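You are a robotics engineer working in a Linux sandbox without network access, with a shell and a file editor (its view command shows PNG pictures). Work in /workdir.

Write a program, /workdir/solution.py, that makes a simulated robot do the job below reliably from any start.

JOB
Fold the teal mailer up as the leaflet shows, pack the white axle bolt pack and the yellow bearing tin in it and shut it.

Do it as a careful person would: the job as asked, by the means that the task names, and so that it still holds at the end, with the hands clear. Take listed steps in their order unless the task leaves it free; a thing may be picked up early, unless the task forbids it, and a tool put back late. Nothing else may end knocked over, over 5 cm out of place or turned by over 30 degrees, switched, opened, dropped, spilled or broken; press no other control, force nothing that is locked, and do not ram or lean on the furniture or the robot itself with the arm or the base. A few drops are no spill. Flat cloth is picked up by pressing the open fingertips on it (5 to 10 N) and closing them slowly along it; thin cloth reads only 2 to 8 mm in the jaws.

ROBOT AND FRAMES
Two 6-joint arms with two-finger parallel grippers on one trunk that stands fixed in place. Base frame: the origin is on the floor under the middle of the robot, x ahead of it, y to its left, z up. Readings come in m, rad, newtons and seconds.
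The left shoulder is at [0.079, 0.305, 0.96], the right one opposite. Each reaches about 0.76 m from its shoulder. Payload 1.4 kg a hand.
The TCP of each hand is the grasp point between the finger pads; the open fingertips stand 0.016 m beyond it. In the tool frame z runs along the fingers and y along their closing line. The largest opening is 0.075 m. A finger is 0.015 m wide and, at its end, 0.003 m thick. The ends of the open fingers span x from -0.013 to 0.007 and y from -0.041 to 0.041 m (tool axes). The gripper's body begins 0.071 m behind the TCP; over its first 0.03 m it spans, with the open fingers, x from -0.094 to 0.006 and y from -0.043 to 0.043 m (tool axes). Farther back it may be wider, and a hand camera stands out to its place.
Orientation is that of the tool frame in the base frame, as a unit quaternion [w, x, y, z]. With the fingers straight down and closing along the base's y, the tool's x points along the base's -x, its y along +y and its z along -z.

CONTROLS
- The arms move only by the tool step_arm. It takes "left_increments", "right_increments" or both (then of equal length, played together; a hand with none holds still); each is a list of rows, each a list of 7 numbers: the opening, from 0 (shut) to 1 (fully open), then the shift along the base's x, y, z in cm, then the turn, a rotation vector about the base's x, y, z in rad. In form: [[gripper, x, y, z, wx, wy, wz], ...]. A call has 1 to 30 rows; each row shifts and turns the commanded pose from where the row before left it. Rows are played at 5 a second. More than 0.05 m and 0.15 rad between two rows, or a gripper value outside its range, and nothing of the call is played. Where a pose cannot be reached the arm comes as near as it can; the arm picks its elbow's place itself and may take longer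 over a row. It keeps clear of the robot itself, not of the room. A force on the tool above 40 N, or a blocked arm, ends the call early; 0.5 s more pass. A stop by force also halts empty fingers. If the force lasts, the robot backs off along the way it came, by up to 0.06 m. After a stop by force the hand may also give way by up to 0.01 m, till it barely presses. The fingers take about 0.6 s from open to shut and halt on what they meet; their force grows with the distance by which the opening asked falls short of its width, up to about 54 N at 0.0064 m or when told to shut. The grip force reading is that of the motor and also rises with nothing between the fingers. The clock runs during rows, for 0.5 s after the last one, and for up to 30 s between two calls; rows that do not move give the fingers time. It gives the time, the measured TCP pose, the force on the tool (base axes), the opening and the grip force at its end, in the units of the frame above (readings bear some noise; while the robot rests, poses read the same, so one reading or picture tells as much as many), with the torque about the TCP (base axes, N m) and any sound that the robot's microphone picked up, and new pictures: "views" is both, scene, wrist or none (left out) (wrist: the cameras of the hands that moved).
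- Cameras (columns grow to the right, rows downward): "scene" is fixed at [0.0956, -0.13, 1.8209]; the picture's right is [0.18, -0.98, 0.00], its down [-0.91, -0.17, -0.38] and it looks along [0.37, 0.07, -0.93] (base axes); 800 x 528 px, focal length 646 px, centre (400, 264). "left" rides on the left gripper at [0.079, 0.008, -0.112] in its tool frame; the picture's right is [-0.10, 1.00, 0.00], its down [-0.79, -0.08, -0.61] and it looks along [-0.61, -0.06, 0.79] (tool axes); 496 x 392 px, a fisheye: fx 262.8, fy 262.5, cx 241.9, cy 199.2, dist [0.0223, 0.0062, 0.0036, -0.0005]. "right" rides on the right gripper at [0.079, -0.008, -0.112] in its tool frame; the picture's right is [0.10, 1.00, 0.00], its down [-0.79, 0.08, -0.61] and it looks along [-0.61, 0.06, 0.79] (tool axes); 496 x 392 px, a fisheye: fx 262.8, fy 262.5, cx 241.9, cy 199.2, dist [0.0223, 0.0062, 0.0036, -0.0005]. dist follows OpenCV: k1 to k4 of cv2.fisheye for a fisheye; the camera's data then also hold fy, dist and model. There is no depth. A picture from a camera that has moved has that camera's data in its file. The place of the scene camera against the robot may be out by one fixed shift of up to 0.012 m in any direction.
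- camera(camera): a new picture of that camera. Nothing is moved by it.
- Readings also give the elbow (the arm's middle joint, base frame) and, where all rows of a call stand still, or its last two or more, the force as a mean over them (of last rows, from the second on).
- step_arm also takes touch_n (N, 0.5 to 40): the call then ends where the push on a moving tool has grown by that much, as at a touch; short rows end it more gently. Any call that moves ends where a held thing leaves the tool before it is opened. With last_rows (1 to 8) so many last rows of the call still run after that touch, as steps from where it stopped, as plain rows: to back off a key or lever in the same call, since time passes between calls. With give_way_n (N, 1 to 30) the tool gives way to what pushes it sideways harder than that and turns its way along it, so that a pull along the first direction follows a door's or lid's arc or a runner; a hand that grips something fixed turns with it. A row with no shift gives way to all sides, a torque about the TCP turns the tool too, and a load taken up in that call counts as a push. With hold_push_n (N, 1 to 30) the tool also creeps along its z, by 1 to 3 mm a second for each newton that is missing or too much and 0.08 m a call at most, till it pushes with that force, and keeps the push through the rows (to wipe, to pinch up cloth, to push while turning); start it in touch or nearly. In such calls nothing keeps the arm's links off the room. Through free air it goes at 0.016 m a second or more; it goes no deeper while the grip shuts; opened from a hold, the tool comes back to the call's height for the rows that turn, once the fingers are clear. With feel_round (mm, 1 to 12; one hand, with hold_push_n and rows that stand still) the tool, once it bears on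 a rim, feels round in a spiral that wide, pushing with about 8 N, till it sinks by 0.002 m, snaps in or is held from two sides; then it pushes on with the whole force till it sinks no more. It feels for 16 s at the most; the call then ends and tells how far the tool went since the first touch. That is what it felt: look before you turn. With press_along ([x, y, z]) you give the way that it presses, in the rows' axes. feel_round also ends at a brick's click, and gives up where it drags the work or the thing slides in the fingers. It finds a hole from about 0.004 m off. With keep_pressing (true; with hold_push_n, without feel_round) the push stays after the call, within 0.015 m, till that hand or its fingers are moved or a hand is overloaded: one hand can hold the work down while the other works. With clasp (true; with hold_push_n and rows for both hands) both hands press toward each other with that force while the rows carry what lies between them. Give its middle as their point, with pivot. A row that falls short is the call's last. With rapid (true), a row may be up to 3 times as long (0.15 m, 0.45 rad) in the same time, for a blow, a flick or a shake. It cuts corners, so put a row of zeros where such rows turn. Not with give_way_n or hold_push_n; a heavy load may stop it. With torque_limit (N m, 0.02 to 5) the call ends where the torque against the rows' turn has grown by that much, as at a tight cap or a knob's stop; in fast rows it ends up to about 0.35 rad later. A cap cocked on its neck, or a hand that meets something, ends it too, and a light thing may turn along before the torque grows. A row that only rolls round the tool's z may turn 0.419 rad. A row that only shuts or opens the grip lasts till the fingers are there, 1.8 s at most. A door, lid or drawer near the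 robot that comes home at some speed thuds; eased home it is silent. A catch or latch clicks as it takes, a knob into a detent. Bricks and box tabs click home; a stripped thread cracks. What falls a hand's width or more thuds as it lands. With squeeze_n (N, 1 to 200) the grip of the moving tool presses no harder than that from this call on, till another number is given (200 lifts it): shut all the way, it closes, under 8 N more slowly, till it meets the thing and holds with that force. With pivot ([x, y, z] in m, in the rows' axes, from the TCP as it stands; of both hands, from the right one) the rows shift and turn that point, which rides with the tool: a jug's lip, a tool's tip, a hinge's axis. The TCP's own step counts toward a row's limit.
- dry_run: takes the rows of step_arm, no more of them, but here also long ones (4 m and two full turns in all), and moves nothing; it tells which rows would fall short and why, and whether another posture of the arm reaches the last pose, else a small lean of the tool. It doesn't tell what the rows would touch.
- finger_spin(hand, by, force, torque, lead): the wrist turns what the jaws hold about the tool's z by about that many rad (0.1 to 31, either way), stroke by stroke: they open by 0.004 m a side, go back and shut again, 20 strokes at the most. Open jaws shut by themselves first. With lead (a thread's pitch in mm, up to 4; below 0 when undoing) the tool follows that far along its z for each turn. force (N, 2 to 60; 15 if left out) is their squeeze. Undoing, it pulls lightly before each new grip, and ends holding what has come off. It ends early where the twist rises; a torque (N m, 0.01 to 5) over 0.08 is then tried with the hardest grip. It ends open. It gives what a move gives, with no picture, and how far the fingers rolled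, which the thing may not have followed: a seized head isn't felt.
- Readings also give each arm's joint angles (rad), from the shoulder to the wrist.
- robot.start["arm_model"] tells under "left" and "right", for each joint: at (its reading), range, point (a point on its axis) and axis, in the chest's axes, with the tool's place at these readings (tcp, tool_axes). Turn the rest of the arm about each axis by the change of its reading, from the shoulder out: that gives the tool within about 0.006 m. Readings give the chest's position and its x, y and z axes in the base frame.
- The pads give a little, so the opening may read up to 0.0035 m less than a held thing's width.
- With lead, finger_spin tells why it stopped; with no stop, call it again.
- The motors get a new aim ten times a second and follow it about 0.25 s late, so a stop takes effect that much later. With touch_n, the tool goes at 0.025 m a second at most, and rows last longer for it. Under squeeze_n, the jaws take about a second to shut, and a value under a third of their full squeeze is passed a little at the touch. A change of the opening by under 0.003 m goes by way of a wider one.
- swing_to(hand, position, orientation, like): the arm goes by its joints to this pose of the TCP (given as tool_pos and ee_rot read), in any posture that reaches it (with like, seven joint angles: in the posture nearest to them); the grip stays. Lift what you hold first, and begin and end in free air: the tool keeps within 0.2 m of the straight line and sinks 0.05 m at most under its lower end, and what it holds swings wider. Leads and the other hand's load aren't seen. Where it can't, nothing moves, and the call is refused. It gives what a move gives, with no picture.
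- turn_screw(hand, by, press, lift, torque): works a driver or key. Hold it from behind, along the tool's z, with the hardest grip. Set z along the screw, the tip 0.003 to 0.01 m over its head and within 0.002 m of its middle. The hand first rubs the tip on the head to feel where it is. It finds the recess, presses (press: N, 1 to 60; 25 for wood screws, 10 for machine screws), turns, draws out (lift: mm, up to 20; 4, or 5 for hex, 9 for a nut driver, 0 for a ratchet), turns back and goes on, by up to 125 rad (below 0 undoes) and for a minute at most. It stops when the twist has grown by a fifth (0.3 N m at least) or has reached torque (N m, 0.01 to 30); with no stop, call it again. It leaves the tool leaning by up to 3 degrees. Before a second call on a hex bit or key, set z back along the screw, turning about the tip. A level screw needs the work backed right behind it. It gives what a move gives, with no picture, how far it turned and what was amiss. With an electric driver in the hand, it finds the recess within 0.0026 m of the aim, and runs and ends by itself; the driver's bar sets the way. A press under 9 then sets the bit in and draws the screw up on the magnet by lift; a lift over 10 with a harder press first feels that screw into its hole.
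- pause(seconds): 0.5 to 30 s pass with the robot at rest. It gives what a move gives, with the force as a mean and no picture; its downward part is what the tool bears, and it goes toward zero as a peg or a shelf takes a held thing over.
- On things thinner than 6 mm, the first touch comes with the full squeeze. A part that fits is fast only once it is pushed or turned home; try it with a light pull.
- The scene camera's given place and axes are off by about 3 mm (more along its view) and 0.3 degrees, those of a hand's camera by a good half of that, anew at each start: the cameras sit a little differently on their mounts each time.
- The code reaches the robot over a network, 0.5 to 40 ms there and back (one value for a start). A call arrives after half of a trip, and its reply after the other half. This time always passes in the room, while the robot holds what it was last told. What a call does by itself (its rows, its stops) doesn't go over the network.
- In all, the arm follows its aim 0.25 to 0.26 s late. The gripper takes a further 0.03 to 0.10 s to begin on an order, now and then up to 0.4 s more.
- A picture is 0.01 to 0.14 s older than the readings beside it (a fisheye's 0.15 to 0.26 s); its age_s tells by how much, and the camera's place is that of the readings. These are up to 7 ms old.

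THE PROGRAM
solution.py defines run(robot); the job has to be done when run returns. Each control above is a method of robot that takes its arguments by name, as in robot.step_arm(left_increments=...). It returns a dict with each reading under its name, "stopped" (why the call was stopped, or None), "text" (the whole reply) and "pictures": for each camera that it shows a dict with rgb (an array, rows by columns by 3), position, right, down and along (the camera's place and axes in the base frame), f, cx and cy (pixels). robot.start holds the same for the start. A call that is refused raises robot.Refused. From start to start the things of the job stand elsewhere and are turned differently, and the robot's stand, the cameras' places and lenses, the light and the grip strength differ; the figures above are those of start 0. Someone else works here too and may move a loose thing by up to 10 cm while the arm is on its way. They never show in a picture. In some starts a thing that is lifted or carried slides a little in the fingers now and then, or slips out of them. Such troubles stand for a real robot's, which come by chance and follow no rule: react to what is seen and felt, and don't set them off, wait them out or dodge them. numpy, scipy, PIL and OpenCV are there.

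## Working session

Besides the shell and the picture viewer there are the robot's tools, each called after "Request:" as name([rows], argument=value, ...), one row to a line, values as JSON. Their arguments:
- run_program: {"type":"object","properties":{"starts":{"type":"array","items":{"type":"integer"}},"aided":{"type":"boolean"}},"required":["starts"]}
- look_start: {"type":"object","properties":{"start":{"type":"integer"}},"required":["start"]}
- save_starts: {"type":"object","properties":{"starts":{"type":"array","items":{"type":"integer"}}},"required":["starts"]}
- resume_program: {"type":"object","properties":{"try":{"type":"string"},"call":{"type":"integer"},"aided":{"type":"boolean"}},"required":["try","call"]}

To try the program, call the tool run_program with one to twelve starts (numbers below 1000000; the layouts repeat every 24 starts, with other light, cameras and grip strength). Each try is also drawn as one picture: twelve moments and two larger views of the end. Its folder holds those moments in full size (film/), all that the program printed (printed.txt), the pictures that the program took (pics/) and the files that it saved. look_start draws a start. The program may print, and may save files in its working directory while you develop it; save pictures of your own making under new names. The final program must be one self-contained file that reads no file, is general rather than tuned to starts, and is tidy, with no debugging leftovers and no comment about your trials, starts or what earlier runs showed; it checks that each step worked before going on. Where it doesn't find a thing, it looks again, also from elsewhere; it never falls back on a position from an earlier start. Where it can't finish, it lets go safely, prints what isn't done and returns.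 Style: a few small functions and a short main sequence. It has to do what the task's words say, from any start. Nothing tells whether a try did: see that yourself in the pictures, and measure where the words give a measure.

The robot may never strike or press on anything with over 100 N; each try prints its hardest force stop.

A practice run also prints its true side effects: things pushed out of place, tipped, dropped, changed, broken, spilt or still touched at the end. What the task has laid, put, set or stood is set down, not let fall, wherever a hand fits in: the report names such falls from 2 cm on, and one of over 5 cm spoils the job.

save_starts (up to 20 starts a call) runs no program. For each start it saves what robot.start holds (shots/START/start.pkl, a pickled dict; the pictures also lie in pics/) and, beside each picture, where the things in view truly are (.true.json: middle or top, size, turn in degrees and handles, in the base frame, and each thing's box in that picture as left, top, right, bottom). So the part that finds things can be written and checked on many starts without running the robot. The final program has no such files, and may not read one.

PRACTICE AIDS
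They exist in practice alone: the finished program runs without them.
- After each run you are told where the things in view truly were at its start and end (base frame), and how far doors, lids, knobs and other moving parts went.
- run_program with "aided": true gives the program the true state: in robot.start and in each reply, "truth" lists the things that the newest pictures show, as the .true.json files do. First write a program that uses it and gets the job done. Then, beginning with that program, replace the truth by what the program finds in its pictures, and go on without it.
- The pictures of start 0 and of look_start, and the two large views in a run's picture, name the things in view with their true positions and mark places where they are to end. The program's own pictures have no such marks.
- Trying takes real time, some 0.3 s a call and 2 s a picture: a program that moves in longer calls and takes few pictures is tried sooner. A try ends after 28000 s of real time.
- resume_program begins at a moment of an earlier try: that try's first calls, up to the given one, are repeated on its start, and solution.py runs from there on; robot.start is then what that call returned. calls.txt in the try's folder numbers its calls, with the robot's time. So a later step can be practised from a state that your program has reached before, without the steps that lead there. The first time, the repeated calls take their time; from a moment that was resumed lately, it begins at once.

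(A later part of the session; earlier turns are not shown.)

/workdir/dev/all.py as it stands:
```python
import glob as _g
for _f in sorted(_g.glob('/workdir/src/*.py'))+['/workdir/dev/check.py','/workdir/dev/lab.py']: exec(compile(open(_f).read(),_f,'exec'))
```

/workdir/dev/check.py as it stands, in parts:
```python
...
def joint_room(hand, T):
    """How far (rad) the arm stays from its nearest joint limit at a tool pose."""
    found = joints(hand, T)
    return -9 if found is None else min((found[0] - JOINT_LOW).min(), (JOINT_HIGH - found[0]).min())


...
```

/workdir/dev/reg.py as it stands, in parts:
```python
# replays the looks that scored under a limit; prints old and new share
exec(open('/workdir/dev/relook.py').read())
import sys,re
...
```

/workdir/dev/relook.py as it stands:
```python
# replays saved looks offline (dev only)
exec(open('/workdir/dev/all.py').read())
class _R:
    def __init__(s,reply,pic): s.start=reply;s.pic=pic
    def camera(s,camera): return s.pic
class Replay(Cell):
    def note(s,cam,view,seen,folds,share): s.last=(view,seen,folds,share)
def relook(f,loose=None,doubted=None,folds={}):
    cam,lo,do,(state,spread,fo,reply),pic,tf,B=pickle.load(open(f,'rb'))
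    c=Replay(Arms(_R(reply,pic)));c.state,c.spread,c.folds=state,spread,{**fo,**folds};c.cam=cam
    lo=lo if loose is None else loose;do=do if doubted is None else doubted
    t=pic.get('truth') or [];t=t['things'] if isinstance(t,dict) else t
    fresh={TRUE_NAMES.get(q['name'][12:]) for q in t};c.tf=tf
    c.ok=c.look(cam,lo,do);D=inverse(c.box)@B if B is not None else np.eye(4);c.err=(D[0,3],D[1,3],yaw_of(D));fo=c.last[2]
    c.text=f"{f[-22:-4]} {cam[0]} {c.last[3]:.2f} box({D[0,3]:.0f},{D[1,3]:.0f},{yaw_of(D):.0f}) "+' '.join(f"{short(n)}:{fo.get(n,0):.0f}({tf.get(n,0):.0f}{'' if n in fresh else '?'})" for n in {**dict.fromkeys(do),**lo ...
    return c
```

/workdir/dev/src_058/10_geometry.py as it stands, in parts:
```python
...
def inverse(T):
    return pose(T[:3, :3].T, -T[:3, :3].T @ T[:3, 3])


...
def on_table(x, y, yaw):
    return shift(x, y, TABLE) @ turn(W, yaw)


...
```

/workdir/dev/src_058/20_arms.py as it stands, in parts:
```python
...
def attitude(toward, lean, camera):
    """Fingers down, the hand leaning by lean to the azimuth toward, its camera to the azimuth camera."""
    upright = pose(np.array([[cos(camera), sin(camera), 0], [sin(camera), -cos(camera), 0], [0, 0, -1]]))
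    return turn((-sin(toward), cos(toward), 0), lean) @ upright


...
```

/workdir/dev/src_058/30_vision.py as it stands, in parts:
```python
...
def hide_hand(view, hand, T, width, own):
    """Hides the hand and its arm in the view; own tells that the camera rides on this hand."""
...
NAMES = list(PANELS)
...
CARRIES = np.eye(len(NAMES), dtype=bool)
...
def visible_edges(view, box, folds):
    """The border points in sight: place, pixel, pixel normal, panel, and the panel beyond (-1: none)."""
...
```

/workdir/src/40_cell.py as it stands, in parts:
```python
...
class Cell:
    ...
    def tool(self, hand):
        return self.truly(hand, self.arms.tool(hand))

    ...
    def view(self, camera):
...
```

View /tmp/m.png

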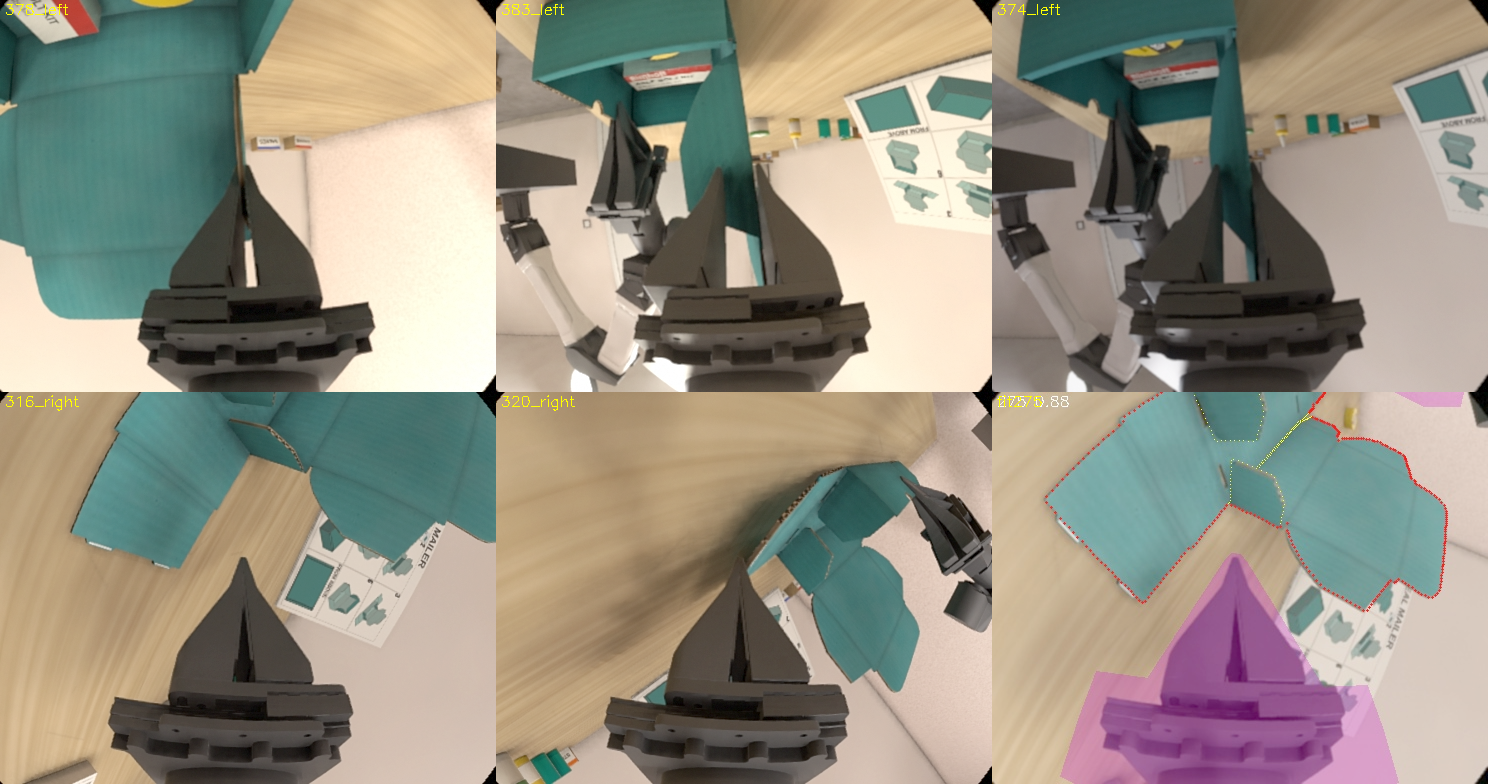

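```bash
cd /workdir; sed -n 1,78p src/30_vision.py; cat > dev/eye.py <<'E'
exec(open('/workdir/dev/relook.py').read())
import sys
c=relook('/workdir/runs/063_start99/look450.pkl');view=c.last[0];seat=inverse(c.tool('right'))@view.camera
out=[]
for tip,A,op in eval(sys.argv[1]):
    st=at(tip,attitude(*A),op);rooms=[round(100*joint_room('right',on_table(*p)@st.pose)) for p in ((398,40,-116),(380,40,-122),(428,40,-116),(360,10,-107),(390,-12,-110))]
    T=c.box@st.pose;view.camera=T@seat;view.hidden[:]=0;hide_hand(view,'right',T,op,True);hide_hand(view,'left',c.tool('left'),36,False)
    im=np.full(view.hidden.shape+(3,),255,np.uint8);im[view.hidden>0]=150;n=[]
    for lid,tuck,col in ((40,65,(255,0,0)),(80,95,(0,160,0)),(90,90,(0,0,255))):
        _,px,_,own,bey=visible_edges(view,c.box,{**c.folds,'lid':lid,'tuck':tuck});k=bey<0
        for p in px[k]: cv2.circle(im,tuple(np.int32(p)),1,col,-1)
        n.append(int((k&CARRIES[NAMES.index('lid'),own]).sum()))
    cv2.putText(im,f'{tip}{A}',(5,20),0,.55,(0,0,0));print(tip,A,rooms,n);out.append(im)
while len(out)%3: out.append(0*out[0])
cv2.imwrite('/tmp/m.png',np.vstack([np.hstack(out[i:i+3]) for i in range(0,len(out),3)]))
E
python3 dev/eye.py "[((170,-40,120),(-10,25,-45),36),((170,-40,120),(-10,45,-45),0),((170,-30,130),(-10,50,-60),0),((160,-20,150),(0,45,-90),0),((150,-30,150),(-10,45,-20),0),((160,-10,110),(0,55,-70),0)]"
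```

```text
# ---------------------------------------------------------------- pictures

class View:
    """One picture with its camera."""

    def __init__(self, picture):
        self.camera = pose(np.c_[picture["right"], picture["down"], picture["along"]],
                           1000 * np.array(picture["position"]))
        self.focal = np.array([picture["f"], picture.get("fy", picture["f"])])
        self.centre = np.array([picture["cx"], picture["cy"]]) - .5
        self.lens = picture.get("dist")
        self.rgb = cv2.GaussianBlur(picture["rgb"].astype(np.float32), (0, 0), .7)
        r, g, b = np.moveaxis(self.rgb, 2, 0)
        self.teal = (g - r) / (g + r + 12)
        self.light = np.log(g + b + 12)
        self.hidden = np.zeros(g.shape, np.uint8)

    def bend(self, angle):
        k, t = self.lens, angle ** 2
        return angle * (1 + t * (k[0] + t * (k[1] + t * (k[2] + t * k[3]))))

    def pixels(self, points):
        q = apply(inverse(self.camera), points)
        if self.lens is None:
            return self.centre + self.focal * q[..., :2] / np.maximum(q[..., 2:], 1)
        radius = np.linalg.norm(q[..., :2], axis=-1, keepdims=True) + 1e-9
        return self.centre + self.focal * q[..., :2] / radius * self.bend(np.arctan2(radius, q[..., 2:]))

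    def rays(self, pixels):
        q = (np.asarray(pixels, float) - self.centre) / self.focal
        ahead = np.ones_like(q[..., :1])
        if self.lens is not None:
            angle = radius = np.linalg.norm(q, axis=-1, keepdims=True) + 1e-9
            for _ in range(5):
                angle = angle * radius / self.bend(angle)
            q, ahead = q / radius * np.sin(angle), np.cos(angle)
        return np.concatenate([q, ahead], -1) @ self.camera[:3, :3].T

    def sample(self, image, pixels, outside=0):
        at = np.asarray(pixels, np.float32).reshape(len(pixels), -1, 2)
        how = cv2.INTER_NEAREST if image.dtype == np.uint8 else cv2.INTER_LINEAR
        found = cv2.remap(image, at, None, how, borderMode=cv2.BORDER_CONSTANT, borderValue=outside)
        return found.reshape(np.shape(pixels)[:-1] + image.shape[2:])

    def hide(self, points):
        """Marks what lies behind the convex hull of the points as unknown."""
        points = points[apply(inverse(self.camera), points)[:, 2] > 5]
        if len(points) > 2:
            cv2.fillConvexPoly(self.hidden, cv2.convexHull(np.int32(self.pixels(points).clip(-3000, 3000))), 1)


def block(x, y, z):
    return np.array([(a, b, c) for a in np.linspace(*x, 3) for b in np.linspace(*y, 3) for c in np.linspace(*z, 3)])


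def hide_hand(view, hand, T, width, own):
    """Hides the hand and its arm in the view; own tells that the camera rides on this hand."""
    m = 1.5 if own else 8
    for s in (-1, 1):
        levels = [block((back - m, 6 + m), (s * (width / 2 - m), s * (width / 2 + thick + m)), (z + m, z + m))
                  for z, back, thick in ((16, -3, 1), (9, -11, 4), (-24, -38, 14), (-66, -97, 27))]
        for lower, upper in zip(levels, levels[1:]):
            view.hide(apply(T, np.vstack([lower, upper])))
    for y in range(-45, 45, 15):
        view.hide(apply(T, block((-100 - m, 6 + m), (y - m, y + 15 + m), (-100, -66 + m))))
    found = None if own else joints(hand, T)
    if found:
        elbow, knuckle, wrist = found[1]
        ball = block((-38, 38), (-38, 38), (-38, 38))
        view.hide(apply(T, block((-20, 105), (-25, 25), (-140, -95))))
        chain = [np.array([80, -300 * SIDE[hand], 960]), elbow, knuckle, wrist, apply(T, [-44, 0, -100])]
        for a, b in zip(chain, chain[1:]):
            view.hide(np.vstack([a + ball, (a + b) / 2 + ball, b + ball]))


# ---------------------------------------------------------------- the mailer in pictures
(170, -40, 120) (-10, 25, -45) [75, 67, 85, 66, 70] [50, 45, 41]
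(170, -40, 120) (-10, 45, -45) [39, 30, 48, 37, 41] [53, 51, 49]
(170, -30, 130) (-10, 50, -60) [34, 22, 44, 36, 41] [68, 73, 72]
(160, -20, 150) (0, 45, -90) [54, 38, 65, 60, 65] [91, 68, 34]
(150, -30, 150) (-10, 45, -20) [54, 47, 63, 49, 53] [58, 118, 80]
(160, -10, 110) (0, 55, -70) [39, 20, 51, 48, 54] [59, 62, 58]
```

View /tmp/m.png

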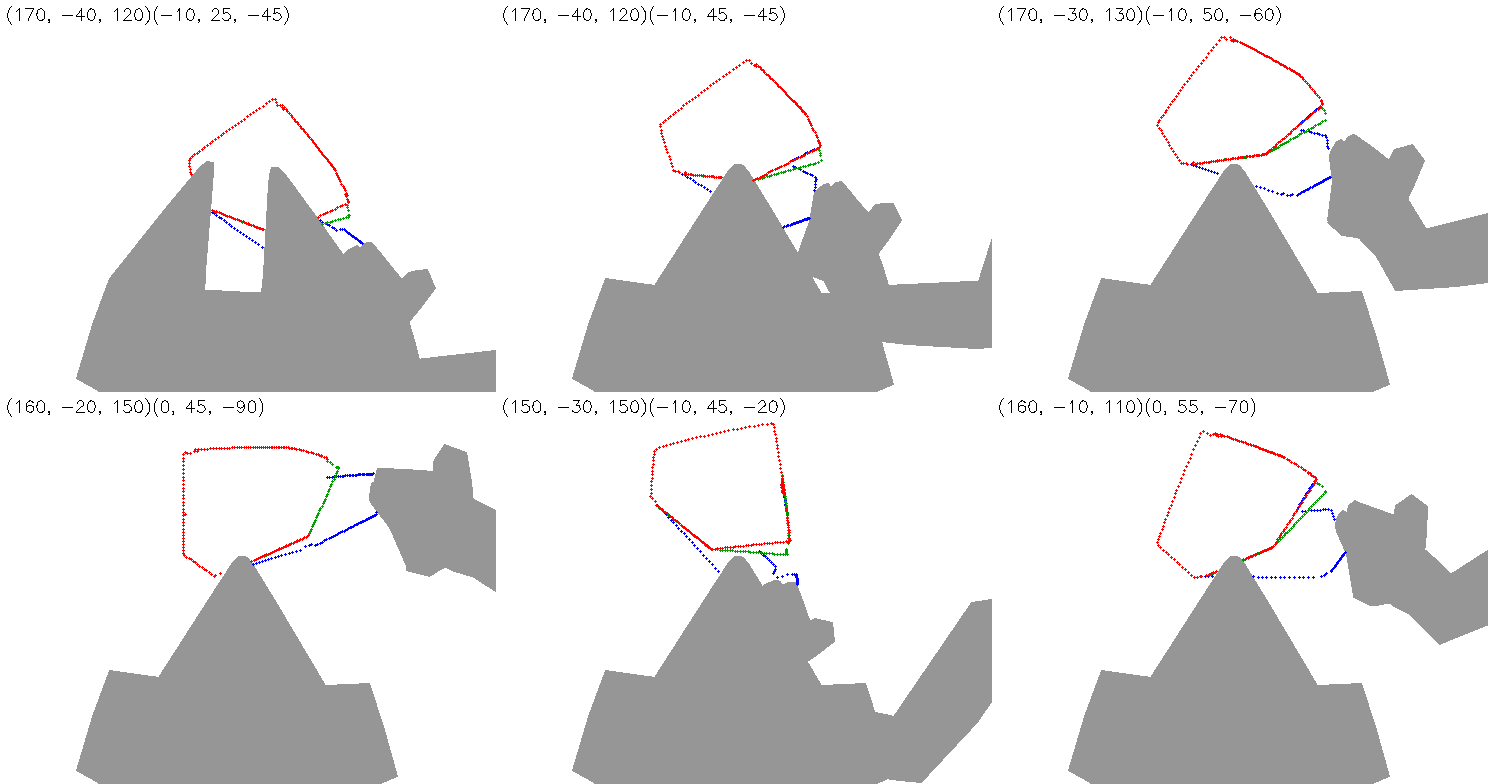

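```bash
cd /workdir && wc -l src/*.py && ls runs | tail -20
```

```text
  129 src/10_geometry.py
  184 src/20_arms.py
  250 src/30_vision.py
   89 src/35_plan.py
  177 src/40_cell.py
   69 src/50_touch.py
  240 src/55_arrange.py
  296 src/60_fold.py
  191 src/70_shut.py
   39 src/90_main.py
 1664 total
061_start51
061_start52
061_start53
061_start54
061_start55
061_start65
061_start75
062_start75
063_start56
063_start57
063_start58
063_start59
063_start60
063_start61
063_start62
063_start63
063_start64
063_start66
063_start76
063_start99
```

```bash
cd /workdir && cat src/70_shut.py src/90_main.py
```

```text
# ---------------------------------------------------------------- shutting

UPRIGHT = {"back": 90}
CAUGHT = 63  # the lid springs back from beyond this angle unless its flap is inside the front wall


def turning(panel, grip, angle, lid=0):
    """The waypoint at which a grip on a panel of the upright lid has folded that panel by angle."""
    folded = panel_poses({**UPRIGHT, "lid": lid, panel: angle})[panel]
    return grip.moved(folded @ inverse(panel_poses(UPRIGHT)[panel]))


def withdrawn(stop, distance, opening):
    return Stop(stop.pose @ shift(0, 0, -distance), opening)


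def curling(angle, gap=0, u=124):
    """The waypoint at which one fingertip has folded the wing by angle, the other one backing the lid."""
    T = panel_poses({**UPRIGHT, "right wing": angle})["right wing"]
    tip = apply(T, (u, 192, -CARD / 2 - gap))
    opening = 63 - tip[1] + np.interp(angle, (105, 140), (16, 0))
    newtons = np.interp(angle, (55, 90, 120, 160), (0, 3, 4, 2))
    return at(tip, attitude(0, 58, 0), opening, 1, newtons * T[:3, 2] * (1, .5, 0))


def fold_wing(cell, hand):
    """Turns a wing halfway in a pinch, then squeezes it toward the lid, from where it springs back to square."""
    grip = at((112, 61.5, 132), attitude(0, 55, 0))
    arc = [turning("right wing", grip, a) for a in range(0, 106, 15)]
    cell.go({hand: sided(hand, withdrawn(grip, 55, 50), withdrawn(grip, 0, 50))})
    cell.grip(hand, 0)
    names = [hand + " wing", "lid", "back", "tuck"]  # dev
    cell.go({hand: sided(hand, *arc, arc[-1], arc[-1], arc[-1])}, step=20)
    cell.say("turned", HANDS, names, 0, hand)  # dev
    release, entry = arc[6:3:-1] + [withdrawn(arc[4], d, 30) for d in (0, 0, 50)], curling(50, 12)
    cell.go({hand: sided(hand, *release, withdrawn(entry, 45, entry.opening), entry)}, step=25)
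    cell.go({hand: sided(hand, *map(curling, (60, 80, 100, 120, 140, 155, 155)))}, step=8)
    cell.arms.wait(10)
    cell.say("curled", [hand], names, SIDE[hand], hand)  # dev
    back = [curling(a, gap, 119).eased() for a, gap in ((140, 0), (125, 0), (110, 0), (95, 0), (80, 8))]
    cell.go({hand: sided(hand, *back, withdrawn(back[-1], 70, back[-1].opening))}, step=15)
    cell.folds[hand + " wing"] = 88


def crease_tuck(cell):
    """Bends the tuck flap only so far that it keeps the spring which will hold the lid shut."""
    grip = at((56, 61.5, 203), attitude(0, 26, 0))
    arc = [turning("tuck", grip, a, 2 - a / 18) for a in range(0, 91, 15)]
    around = withdrawn(grip, 0, 56)
    cell.go({"right": [around.moved(shift(90, 0, 0)), around]})
    cell.grip("right", 0)
    cell.go({"right": arc}, step=18)
    cell.arms.wait(10)
    cell.say("turned", HANDS, ["tuck", "lid", "back"], 0, "right")  # dev
    loose = turning("tuck", grip, 54, 5)
    cell.go({"right": [loose] + [withdrawn(loose, d, 30) for d in (0, 0, 45)] + [BESIDE.raised(80)]}, step=20)
    cell.folds["tuck"] = 54
    cell.say("free", HANDS, ["tuck", "lid", "back"], 0, "right")  # dev


def fork(lid, tuck, finger, force=(0, 0, 0), opening=None, tilt=None):
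    """The waypoint astride the crease between lid and tuck flap: fingertip 1 lies on the flap, or -1 on the lid."""
    poses = panel_poses({**UPRIGHT, "lid": lid, "tuck": tuck})
    tips = {-1: apply(poses["lid"], (35, 204, -CARD)), 1: apply(poses["tuck"], (35, 276.5, -CARD))}
    opening = opening or np.linalg.norm(tips[1] - tips[-1])
    tilt = max(-52, lid + tuck / 2 - 90) if tilt is None else tilt
    A = turn(U, tilt) @ attitude(0, np.interp(lid, (16, 73, 79), (48, 30, 25)), 0)
    stop = at(tips[finger], A, opening, finger, force)
    return stop._replace(pose=stop.pose @ shift(-6, 0, 0), point=(6, *stop.point[1:]))


def pinch_corner(cell):
    """Presses the tuck flap down past square, then pinches it against the lid; tells whether it is held so."""
    ajar = max(0, cell.folds["lid"] - 4)

    def astride(lid, tuck, back=0, down=0, opening=JAW):
        return fork(ajar + lid, tuck, 1, apply(turn(U, ajar), (0, back, -down)), opening)

    entry = astride(-2, 44)
    press = [astride(*stage) for stage in ((3, 52, -.3, 0), (10, 60, -.4, .8), (16, 70, -.1, 1.8), (17, 80, .4, 2.7),
                                           (15, 92, 1.3, 3.7), (11, 104, 1.5, 4.2))]
    watching = at((70, -60 - ajar, 130), attitude(-80, 50, -80), JAW).mirrored()
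    cell.go({"left": [watching], "right": [entry.moved(shift(u, 8, 14)) for u in (110, 0)]})
    cell.go({"right": [entry] + press}, step=6)
    cell.say("pressed", ["right"], ["tuck", "lid"], 1, "right")  # dev
    if cell.here("right").tip[2] > press[-1].tip[2] - 12:
        lead = shift(cell.insist({"right": press[-1]}, (0, 1, 1), 5)["right"])
        pinch = [astride(11, 104, 1.3, 3.7, opening).moved(lead) for opening in (69, 62, 55)]
        cell.go({"right": pinch + [astride(11, 108, .8, 3, None), astride(12, 115, 0, 1.5, None)]}, step=8)
        cell.folds.update(lid=ajar + 11, tuck=112)
        cell.moved(5, 2)
        cell.say(f"pinched {lead[:3, 3].round()}", ["right"], ["tuck", "lid"], 1)  # dev
        if cell.look("left", {"lid": 4}, ["tuck"]) and cell.folds["tuck"] > 80:
            return True
    here = cell.here("right", JAW)
    cell.go({"right": [here, here, withdrawn(here, 90, JAW)]}, step=15)
    cell.folds.update(lid=ajar + 3, tuck=62)
    return False


def lowering(cell, *angles):
    return [fork(lid, 115, 1, (0, 0, -1.5 - lid / 40)) for lid in angles if lid > cell.folds["lid"]]


def tuck_in(cell):
    """Lowers the pinched lid, which may drag the mailer along, till the flap is inside the front wall."""
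    names = ["tuck", "lid", "back", "front", "left wing", "right wing"]  # dev
    cell.go({"left": [BESIDE.mirrored()], "right": lowering(cell, 22, 36, 50)}, step=16)
    cell.folds["lid"] = max(48, cell.folds["lid"])
    cell.moved(5, 2)
    cell.look("left", {"lid": 5, "tuck": 5})
    if cell.botch(): return  # dev
    cell.go({"right": lowering(cell, 62, 73)}, step=16)
    cell.say("in", ["right"], names, 1, "right")  # dev
    cell.go({"right": [fork(75, 100, -1, (0, 0, -5), 51, 20), fork(79, 100, -1, (0, 0, -5.5), 58, 0)]}, step=12)
    cell.say("upright", ["right"], names, -1, "right")  # dev


def press_lid(cell):
    if cell.botched(): return  # dev
    home = fork(90, 90, -1, (0, 0, -8), 58, -8)
    above = home.raised(130)._replace(opening=JAW)
    if cell.folds["lid"] > CAUGHT:
        cell.go({"right": [home.raised(70), home.raised(30)]})
    cell.go({"right": [home, home]}, step=6)
    cell.arms.wait(15)
    cell.say("home", ["right"], None, -1)  # dev
    cell.go({"right": [home.eased(), home.raised(30)]}, step=10)
    cell.go({"right": [above, above.moved(shift(120, 0, 0))]})
    cell.folds.update(lid=90, tuck=90)
    cell.say("shut", ["right"], ["lid", "tuck"], 0, "right")  # dev


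def step_back(cell, holder, grip):
    let_go(cell, holder, grip, 40)
    cell.go({holder: sided(holder, at((170, -70, 90), attitude(0, 35, -20), 36))})
    stand_by(cell, [holder] if holder == "left" else HANDS)


def fold_flap(cell, hand, name, least, fold):
    """Folds a flap of the upright lid till it stays at the least angle, as seen from the front against the room."""
    tip, opening = ((90, -20, 200), JAW) if name == "tuck" else ((25, -30, 135), 0)
    eye = at(tip, attitude(-90, 35, -90), opening)

    def folded():
        cell.fly({hand: sided(hand, BESIDE, eye.moved(shift(0, -25, 0)), eye)})
        angle = cell.angle(hand, name, {"lid": 3})
        cell.fly({hand: sided(hand, eye.moved(shift(0, -25, 0)), BESIDE)})
        cell.look(hand, {"lid": 2})
        return angle > least

    if not folded():
        until(folded, fold, f"the {name} does not stay folded", 4)


def fold_flaps(cell):
    """Folds the lid's wings and its tuck flap, and turns the mailer so that the right hand gets at their corner."""
    for hand in HANDS:
        holder = other(hand)
        grip = take_front(cell, holder, 42, 88, 38)
        slide_to(cell, holder, grip, 20 * SIDE[hand], -90 - 15 * SIDE[hand], 10)
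        cell.track("scene", {"back": 2, "lid": 2})
        fold_flap(cell, hand, hand + " wing", 82, lambda: fold_wing(cell, hand))
        if hand == "right":
            fold_flap(cell, hand, "tuck", 42, lambda: crease_tuck(cell))
            slide_to(cell, holder, grip, 40, -116)
        step_back(cell, holder, grip)
    cell.track("right", {"back": 3, "lid": 4, "tuck": 5})


def shut(cell):
    for _ in range(5):
        if cell.folds["lid"] > CAUGHT:
            press_lid(cell)
        elif pinch_corner(cell):
            tuck_in(cell)
            press_lid(cell)
        stand_by(cell)
        cell.moved(8, 3)
        cell.say("end", [], None, 0, "scene")  # dev
        lid = cell.angle("right", "lid", {"front": 3})
        if lid > 83.5:
            return
        if lid <= CAUGHT:
            cell.folds["tuck"] = 65
            cell.track("right", {"lid": 4, "tuck": 8})
        if lid < 20:
            fold_flaps(cell)
    raise Trouble("the lid does not stay shut")


# ---------------------------------------------------------------- the job

STEPS = (
    ("find the mailer", survey),
    ("set the pack aside", park, PACK),
    ("set the tin aside", park, TIN),
    ("lay the blank straight", lay_straight),
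    ("fold the front wall", fold_front),
    ("fold the back wall", fold_back),
    ("fold the right ears and wall", build_side, "right"),
    ("fold the left ears and wall", build_side, "left"),
    ("pack the axle bolt pack", stow, PACK),
    ("pack the bearing tin", stow, TIN),
    ("fold the wings and the tuck flap", fold_flaps),
    ("shut the lid", shut),
)


def give_up(cell):
    """Sets down what is carried, lets go of the card and lifts the hands clear."""
    if cell.load:
        set_down(cell, *cell.load, TOP)
    for hand in HANDS:
        free = cell.here(hand, min(JAW, cell.arms.width(hand) + 25))
        cell.go({hand: [free, free, free, withdrawn(free, 90, free.opening)]}, squeeze_n=200)
    rest(cell)


def run(robot):
    cell = Cell(Arms(robot))
    for done, (_, step, *details) in enumerate(STEPS):
        try:
            step(cell, *details)
        except (Trouble, robot.Refused) as trouble:
            print(f"Stopped: {trouble}. Not done:", "; ".join(name for name, *_ in STEPS[done:]))
            return give_up(cell)
    print("The mailer is folded, packed and shut.")
```

```bash
cd /workdir && cat src/60_fold.py
```

```text
# ---------------------------------------------------------------- front and back wall

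def prying(angle, width, opening, newtons=0, lever=0):
    """The waypoint at which the hand, astride the front wall, has rocked by angle on its inner fingertip."""
    toe = np.array([40, -52, CARD])
    T = turn(U, -angle, toe) @ tip_at(toe, attitude(-90, 2.3, 0), -width / 2)
    return Stop(T, opening, (0, 0, -newtons), (0, lever, TIP))


def pry_front(cell):
    """Pinches the front wall between its edge and the floor and rocks it up, which leaves a gap under it."""
    cell.go({"right": [prying(0, 73, JAW).raised(h) for h in (40, 10)]})
    pressed = cell.go({"right": [prying(0, 73, JAW), prying(0, 73, JAW, 18, -8)]}, step=8)
    cell.say("pressed", ["right"], ["front"], -1)  # dev
    pinch = [prying(0, 70, 0, 18, lever) for lever in np.linspace(-8, -28, 12)]
    rocked = pressed and cell.go({"right": pinch}, squeeze_n=13)
    cell.say("shut", ["right"], ["front"], -1)  # dev
    rocked = rocked and cell.go({"right": [prying(26, 69, 0, 20, -36)] * 6}, step=5)
    cell.say("rocked", ["right"], ["front"], -1, "right")  # dev
    free = prying(26 * rocked, JAW, JAW, 18 * rocked, -36)
    cell.go({"right": [free, free, free.eased(), prying(5, JAW, JAW).raised(40)]}, squeeze_n=200)
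    cell.moved(3, 1)
    return rocked


def push_front(cell, low):
    """Slips a finger under the front wall and folds it: to upright while it lies low, else well past that."""
    hold, scoop = holding((-52, 5), attitude(180, 35, -110), 0, 16), attitude(-80, 38, 0)
    entry = [at((22, v, w), scoop, 40, 1) for v, w in ((-132, 40), (-132, 9), (-111, 8))]
    arc = [scooping("front", {"front": a}, (22, -120.5), scoop, 40, 1, 11, 5) for a in (22, 36, 50)]
    arc += [pushing("front", {"front": a}, (22, -108), attitude(toward, lean, 0), 40, 1, newtons)
            for a, toward, lean, newtons in ((65, -80, 38, 6), (82, -65, 36, 6), (100, -50, 32, 6), (120, -35, 29, 6),
                                             (136, -25, 28, 7), (146, -25, 28, 12))]
    arc = entry[1:] + arc[:6] if low else [entry[1].raised(6)] + arc
    retreat = [stop.eased() for stop in arc[-2:3:-1]]
    cell.go({"left": [hold.raised(80), hold.raised(70)], "right": [entry[0].raised(40), entry[0]]})
    press_down(cell, "left", hold)
    cell.go({"right": arc}, step=8)
    cell.arms.wait(2 if low else 15)
    cell.say("held", HANDS, ["front"], 1, "right")  # dev
    cell.go({"right": retreat + [retreat[-1].raised(70)]}, step=10)
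    lift_off(cell, "left", hold)
    cell.folds["front"] = 42 if low else 85
    cell.moved(8, 3)


def fold_front(cell):
    """Folds the front wall so far that it springs back to upright."""
    enough = 80
    for _ in range(10):
        cell.fly({"left": sided("left", BESIDE), "right": [prying(5, JAW, JAW).raised(70)]})
        angle = cell.angle("right", "front")
        if angle > enough:
            return stand_by(cell)
        if angle < 28 and misplacement(cell) > 1:
            rest(cell)
            lay_straight(cell)
        elif angle >= 28 or pry_front(cell):
            cell.track("right", {"front": 5})
            push_front(cell, angle < 37)
        enough = 73 if angle > 60 else enough
    raise Trouble("the front wall does not stand")


def outward(grip, angle):
    """A grip on the front wall that has leant it outward by angle."""
    return grip.moved(turn(U, angle, np.array([0, -61.5, CARD / 2])))


def take_front(cell, hand, lean=30, angle=86, height=30):
    """Grips the front wall beside the notch and holds it at that angle; gives the grip."""
    grip, = sided(hand, outward(at((45, -61.5, height), attitude(0, lean, 0)), 90 - angle))
    hover = grip._replace(opening=36).raised(60)
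    for _ in range(3):
        cell.fly({hand: [hover]})
        cell.track(hand, {"front": 3})
        cell.go({hand: [hover, hover.raised(-60)]})
        cell.grip(hand, 0)
        if 1 < cell.arms.width(hand) < 6:
            cell.folds["front"] = angle
            return grip
        let_go(cell, hand, grip)
    raise Trouble("the front wall could not be gripped")


def let_go(cell, hand, grip, height=70):
    grasp = grip._replace(opening=36)
    cell.go({hand: [grip, grasp, grasp, grasp.raised(height)]})


def slide_to(cell, hand, grip, y, yaw, newtons=0):
    """Slides the gripped mailer along the bench to y and yaw, and presses it down there."""
    place = (cell.bench, y, yaw)
    cell.go({hand: [grip.raised(2)]}, step=20, frame=on_table(*place))
    cell.go({hand: [grip, grip.plus(0, 0, -newtons)]}, step=8, frame=on_table(*place))
    cell.moved(4, 2, place)
    cell.look(hand, {"front": 3})


ROD = attitude(0, 70, -90)


def behind_lid(angle, newtons, radius=130, A=ROD, u=82, rub=0):
    """The waypoint at which the right hand's shut fingers, coming from the side, bear on the back of the lid."""
    stop = at((u, 61.5 + radius * cos(angle), radius * sin(angle)), A)
    return stop.plus(*apply(turn(U, angle), (0, -rub, newtons)))


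def reach_under_lid(cell):
    """Lays the mailer askew and, while the lid lies flat, tilts it by its front wall to get a finger under that."""
    grip = take_front(cell, "left")
    slide_to(cell, "left", grip, 25, -107)
    if cell.folds.get("back", 0) < 25:
        cell.go({"left": [grip.moved(turn(V, -12, np.array([-221.5, 0, 0])))],
                 "right": [at((180, 190, w), ROD) for w in (70, 23)]}, step=15)
        cell.go({"right": [at((78, 190, 23), ROD)]}, step=15)
        cell.say("under", HANDS, ["front", "back"], 0)  # dev
        cell.go({"left": [grip.raised(4)]}, step=8)
    else:
        cell.go({"right": [behind_lid(11, 0).moved(shift(100, 0, h)) for h in (50, 0)] + [behind_lid(11, 0)]})
    let_go(cell, "left", grip.raised(4))
    cell.say("free", HANDS, ["front", "back", "lid", "right wing"], 0, "right")  # dev


def raise_back(cell):
    """Lifts the back wall by the lid as far as the hand on the floor allows."""
    hold = holding((-28, 9), attitude(268, 26, 180), 0, 15)
    cell.go({"left": [hold.raised(80), hold.raised(25)]})
    cell.go({"left": [hold.raised(-2), hold], "right": [behind_lid(11, 1)]}, step=6)
    cell.go({"right": [behind_lid(a, 2.3) for a in (28, 46, 64, 82, 95, 104)]}, step=10)
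    cell.arms.wait(8)
    cell.say("raised", HANDS, ["back", "lid", "right wing"], 0, "scene")  # dev
    cell.go({"right": [behind_lid(a, 0) for a in (85, 60, 35)]}, step=12)
    lift_off(cell, "left", hold)
    cell.folds["back"] = 54
    cell.moved(6, 3)


def push_back(cell):
    """Folds the back wall well past upright, from where it springs back; rubbing down the lid keeps the mailer put."""
    hold = holding((-188, -5), attitude(190, 38, 190), 75, 16)
    arc = [behind_lid(a, n, r, attitude(0, lean, -90), 76, rub) for a, n, rub, r, lean in (
        (35, 0, 0, 125, 70), (55, 0, 0, 122, 70), (74, 1, .8, 116, 68), (90, 2, 1.8, 108, 65), (104, 2.7, 2.4, 98, 62),
        (118, 3.2, 2.6, 87, 58), (132, 4, 2, 78, 55), (146, 8, 0, 76, 52))]
    cell.go({"left": [hold.raised(90)]})
    press_down(cell, "left", hold)
    cell.go({"right": arc}, step=10)
    cell.arms.wait(15)
    cell.say("held", HANDS, ["back", "lid", "right wing", "left wing", "right back ear", "front"], 0, "scene")  # dev
    away = behind_lid(72, 0, 95)
    cell.go({"right": [stop.eased() for stop in arc[:2:-1]] + [away, away.moved(shift(110, 0, 20))]}, step=15)
    lift_off(cell, "left", hold)
    cell.folds.update({"back": 88, "left back ear": -16, "right back ear": -16})


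def fold_back(cell):
    for _ in range(4):
        reach_under_lid(cell)
        if cell.folds.get("back", 0) < 45:
            raise_back(cell)
            cell.track("left", {"front": 3, "back": 6, "lid": 4}, ["back"])
        if cell.folds["back"] > 30:
            push_back(cell)
        else:
            cell.go({"right": [behind_lid(30, 0).moved(shift(100, 0, 20))]})
        stand_by(cell)
        cell.moved(6, 3)
        cell.track("scene", {"lid": 2}, ["back"])
        cell.track("right", {"front": 3, "back": 4, "right front ear": 6, "right back ear": 6})
        if cell.folds["back"] > 80:
            return
    raise Trouble("the back wall does not stand")


# ---------------------------------------------------------------- ears and side walls

def nudge_back(cell, hand):
    """Drags the back wall upright again by its ear's upper edge; the crease's friction keeps it there."""
    A = attitude(-55, 54, -140)
    path = [at((87, v, w), A, force=force) for v, w, force in (
        (20, 80, (0, 0, 0)), (50, 68, (0, 0, 0)), (50, 54, (0, 0, -3)), (30, 47, (0, -1.5, -3.5)), (22, 68, (0, 0, 0)))]
    cell.go({hand: sided(hand, path[0].moved(shift(70, 0, 0)), *path[:2])})
    cell.go({hand: sided(hand, *path[2:])}, step=8)
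    cell.go({hand: sided(hand, path[-1].moved(shift(110, -20, 10)))})
    cell.folds["back"] = 88


def ear_push(wall, wall_angle, angle, newtons):
    """The waypoint at which the shut fingers have swept the wall's ear round by angle."""
    if wall == "front":
        place, A = (137, -84), attitude(5, 45, 5)
    else:
        toward, lean = (np.interp(angle, (90, 130), ends) for ends in ((-25, -38), (56, 65)))
        place, A = (139, 84), attitude(toward, lean, -120)
    ear = f"right {wall} ear"
    return pushing(ear, {wall: wall_angle, ear: angle}, place, A, 0, 0, newtons)


def fold_ear(cell, hand, wall):
    """Sweeps an ear round till it nearly lies against its wall, from where it springs back to square."""
    ear, wall_angle = f"{hand} {wall} ear", cell.folds[wall]
    start = cell.folds.get(ear, 0) - 22
    entry = ear_push(wall, wall_angle, start, 0)
    sweep = [ear_push(wall, wall_angle - (wall == "back") * max(0, a - 100) / 4, a, min(2, (a - start) / 30))
             for a in np.arange(152, start, -20)[::-1]]
    cell.go({hand: sided(hand, entry.moved(shift(45, 0, 40)), entry.moved(shift(35, 0, 0)), entry)})
    cell.go({hand: sided(hand, *sweep)}, step=10)
    cell.arms.wait(10)
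    cell.say("held", [hand], [wall, ear], 0, hand)  # dev
    back = [ear_push(wall, wall_angle, a, 0) for a in (140, 110, 75)]
    cell.go({hand: sided(hand, *back, back[-1].moved(shift(70, 0, 50)))}, step=20)
    cell.folds[ear] = 95
    if wall == "back" and other(hand) + " outer" not in cell.folds:
        cell.folds.update({"back": 73, hand + " wing": 10})


def side_attitude(lean):
    return turn(U, 24) @ attitude(0, lean, -90)


def side_push(outer, over, lean, opening, newtons):
    """The waypoint at which the inner finger pushes on the inner wall, which is bent over by that much."""
    folds = {"right outer": outer, "right top": over / 2, "right inner": over / 2}
    return pushing("right inner", folds, (203, -22), side_attitude(lean), opening, 1, newtons)


def rolling(over):
    """The waypoint at which one finger has turned the inner wall by over, the other one backing the outer wall."""
    top = min(90, .7 * over)
    T = panel_poses({"right outer": 90, "right top": top, "right inner": over - top})["right inner"]
    inner, outer = apply(T, (204, -22, -CARD / 2)), np.array([100.5, -22, 22])
    gap = inner - outer
    lean = np.degrees(np.arctan2(gap[2], -gap[0])) * np.clip((185 - over) / 40, 0, 1) - np.clip(over - 150, 0, 10)
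    force = (2.5 * T[:3, 0] + 4 * T[:3, 2]) * np.clip((175 - over) / 80, 0, 1)
    return at(inner, side_attitude(lean), np.linalg.norm(gap), 1, force)


def seat_tabs(cell, hand, grip):
    """Pinches the double wall and rocks the hand inward, which draws the inner wall down until its tabs click."""
    clicks = cell.arms.clicks
    for rocks in (((-8, 0), (-16, 5), (4, 0), (-20, 9)), ((6, 0), (-22, 11)), ((6, 0), (-24, 13))):
        for lean, push in rocks:
            cell.go({hand: sided(hand, *[at((94, -22, 22), side_attitude(lean), 0, 0, (0, 0, -push))] * 4)}, step=8)
            cell.say(f"seat {lean}", [hand], [hand + n for n in (" outer", " top", " inner")], SIDE[hand], hand if push else None)  # dev
        if cell.arms.clicks > clicks:
            break
        grip = outward(grip, 3)
        cell.go({other(hand): [grip.plus(0, 0, -12)]}, step=5)
    tip, free = cell.here(hand).tip, cell.here(hand, 40)
    upright, = sided(hand, at(tip * (SIDE[hand], 1, 1), side_attitude(0), 40))
    cell.go({hand: [cell.here(hand), free, free, free, upright, upright.raised(90)]})


def roll_side(cell, hand, grip):
    """Tilts the mailer to get a finger under the side, lifts that, and rolls its inner wall over the ears."""
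    holder = other(hand)
    pivot = -SIDE[hand] * (98 if cell.folds.get(holder + " outer") else 221.5)
    tilt = np.degrees(44 / (221.5 + abs(pivot)))
    cell.go({holder: [grip.moved(turn(V, -SIDE[hand] * tilt, np.array([pivot, 0, 0])))],
             hand: sided(hand, at((255, -22, 60), side_attitude(52)), at((255, -22, 20), side_attitude(52)))}, step=20)
    cell.go({hand: sided(hand, at((188, -22, 20), side_attitude(52)))}, step=15)
    cell.go({holder: [grip, grip.plus(0, 0, -12)]}, step=8)
    names = [hand + n for n in (" outer", " top", " inner", " front ear", " back ear")] + ["back", "front"]  # dev
    cell.say("down", HANDS, names, 0, hand)  # dev
    stages = ((22, 15, 52, 0, 1), (48, 18, 52, 0, 1.5), (72, 18, 52, 0, 1.8), (90, 25, 52, 30, 2.5),
              (91, 58, 48, 62, 3.5))
    cell.go({hand: sided(hand, *[side_push(*stage) for stage in stages])}, step=10)
    cell.say("up", [hand], names, SIDE[hand], hand)  # dev
    cell.go({hand: sided(hand, *map(rolling, (85, 105, 125, 145, 160, 160)))}, step=6)
    cell.say("rolled", [hand], names, SIDE[hand], hand)  # dev


def build_side(cell, hand):
    holder = other(hand)
    grip = take_front(cell, holder, 36)
    slide_to(cell, holder, grip, 0, -90, 12)
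    cell.track(hand, {"front": 2, "back": 4, hand + " front ear": 6, hand + " back ear": 6})
    for wall in ("front", "back"):
        until(lambda: cell.angle(hand, f"{hand} {wall} ear", {wall: 5}) > 75, lambda: fold_ear(cell, hand, wall),
              f"the {hand} {wall} ear does not stay folded")
    nudge_back(cell, hand)
    cell.say("ears", HANDS, None, 0, hand)  # dev
    clicks = cell.arms.clicks
    grip = outward(grip, max(0, cell.folds["front"] - 88))
    roll_side(cell, hand, grip)
    seat_tabs(cell, hand, grip)
    let_go(cell, holder, grip)
    stand_by(cell)
    cell.say("side", [], None, 0, "scene")  # dev
    if cell.arms.clicks == clicks:
        raise Trouble(f"the {hand} wall's tabs did not click home")
    cell.folds.update({hand + " outer": 90, hand + " top": 82, hand + " inner": 98})
    cell.moved(5, 2)
    cell.track(hand, {"front": 3, "back": 3})
```

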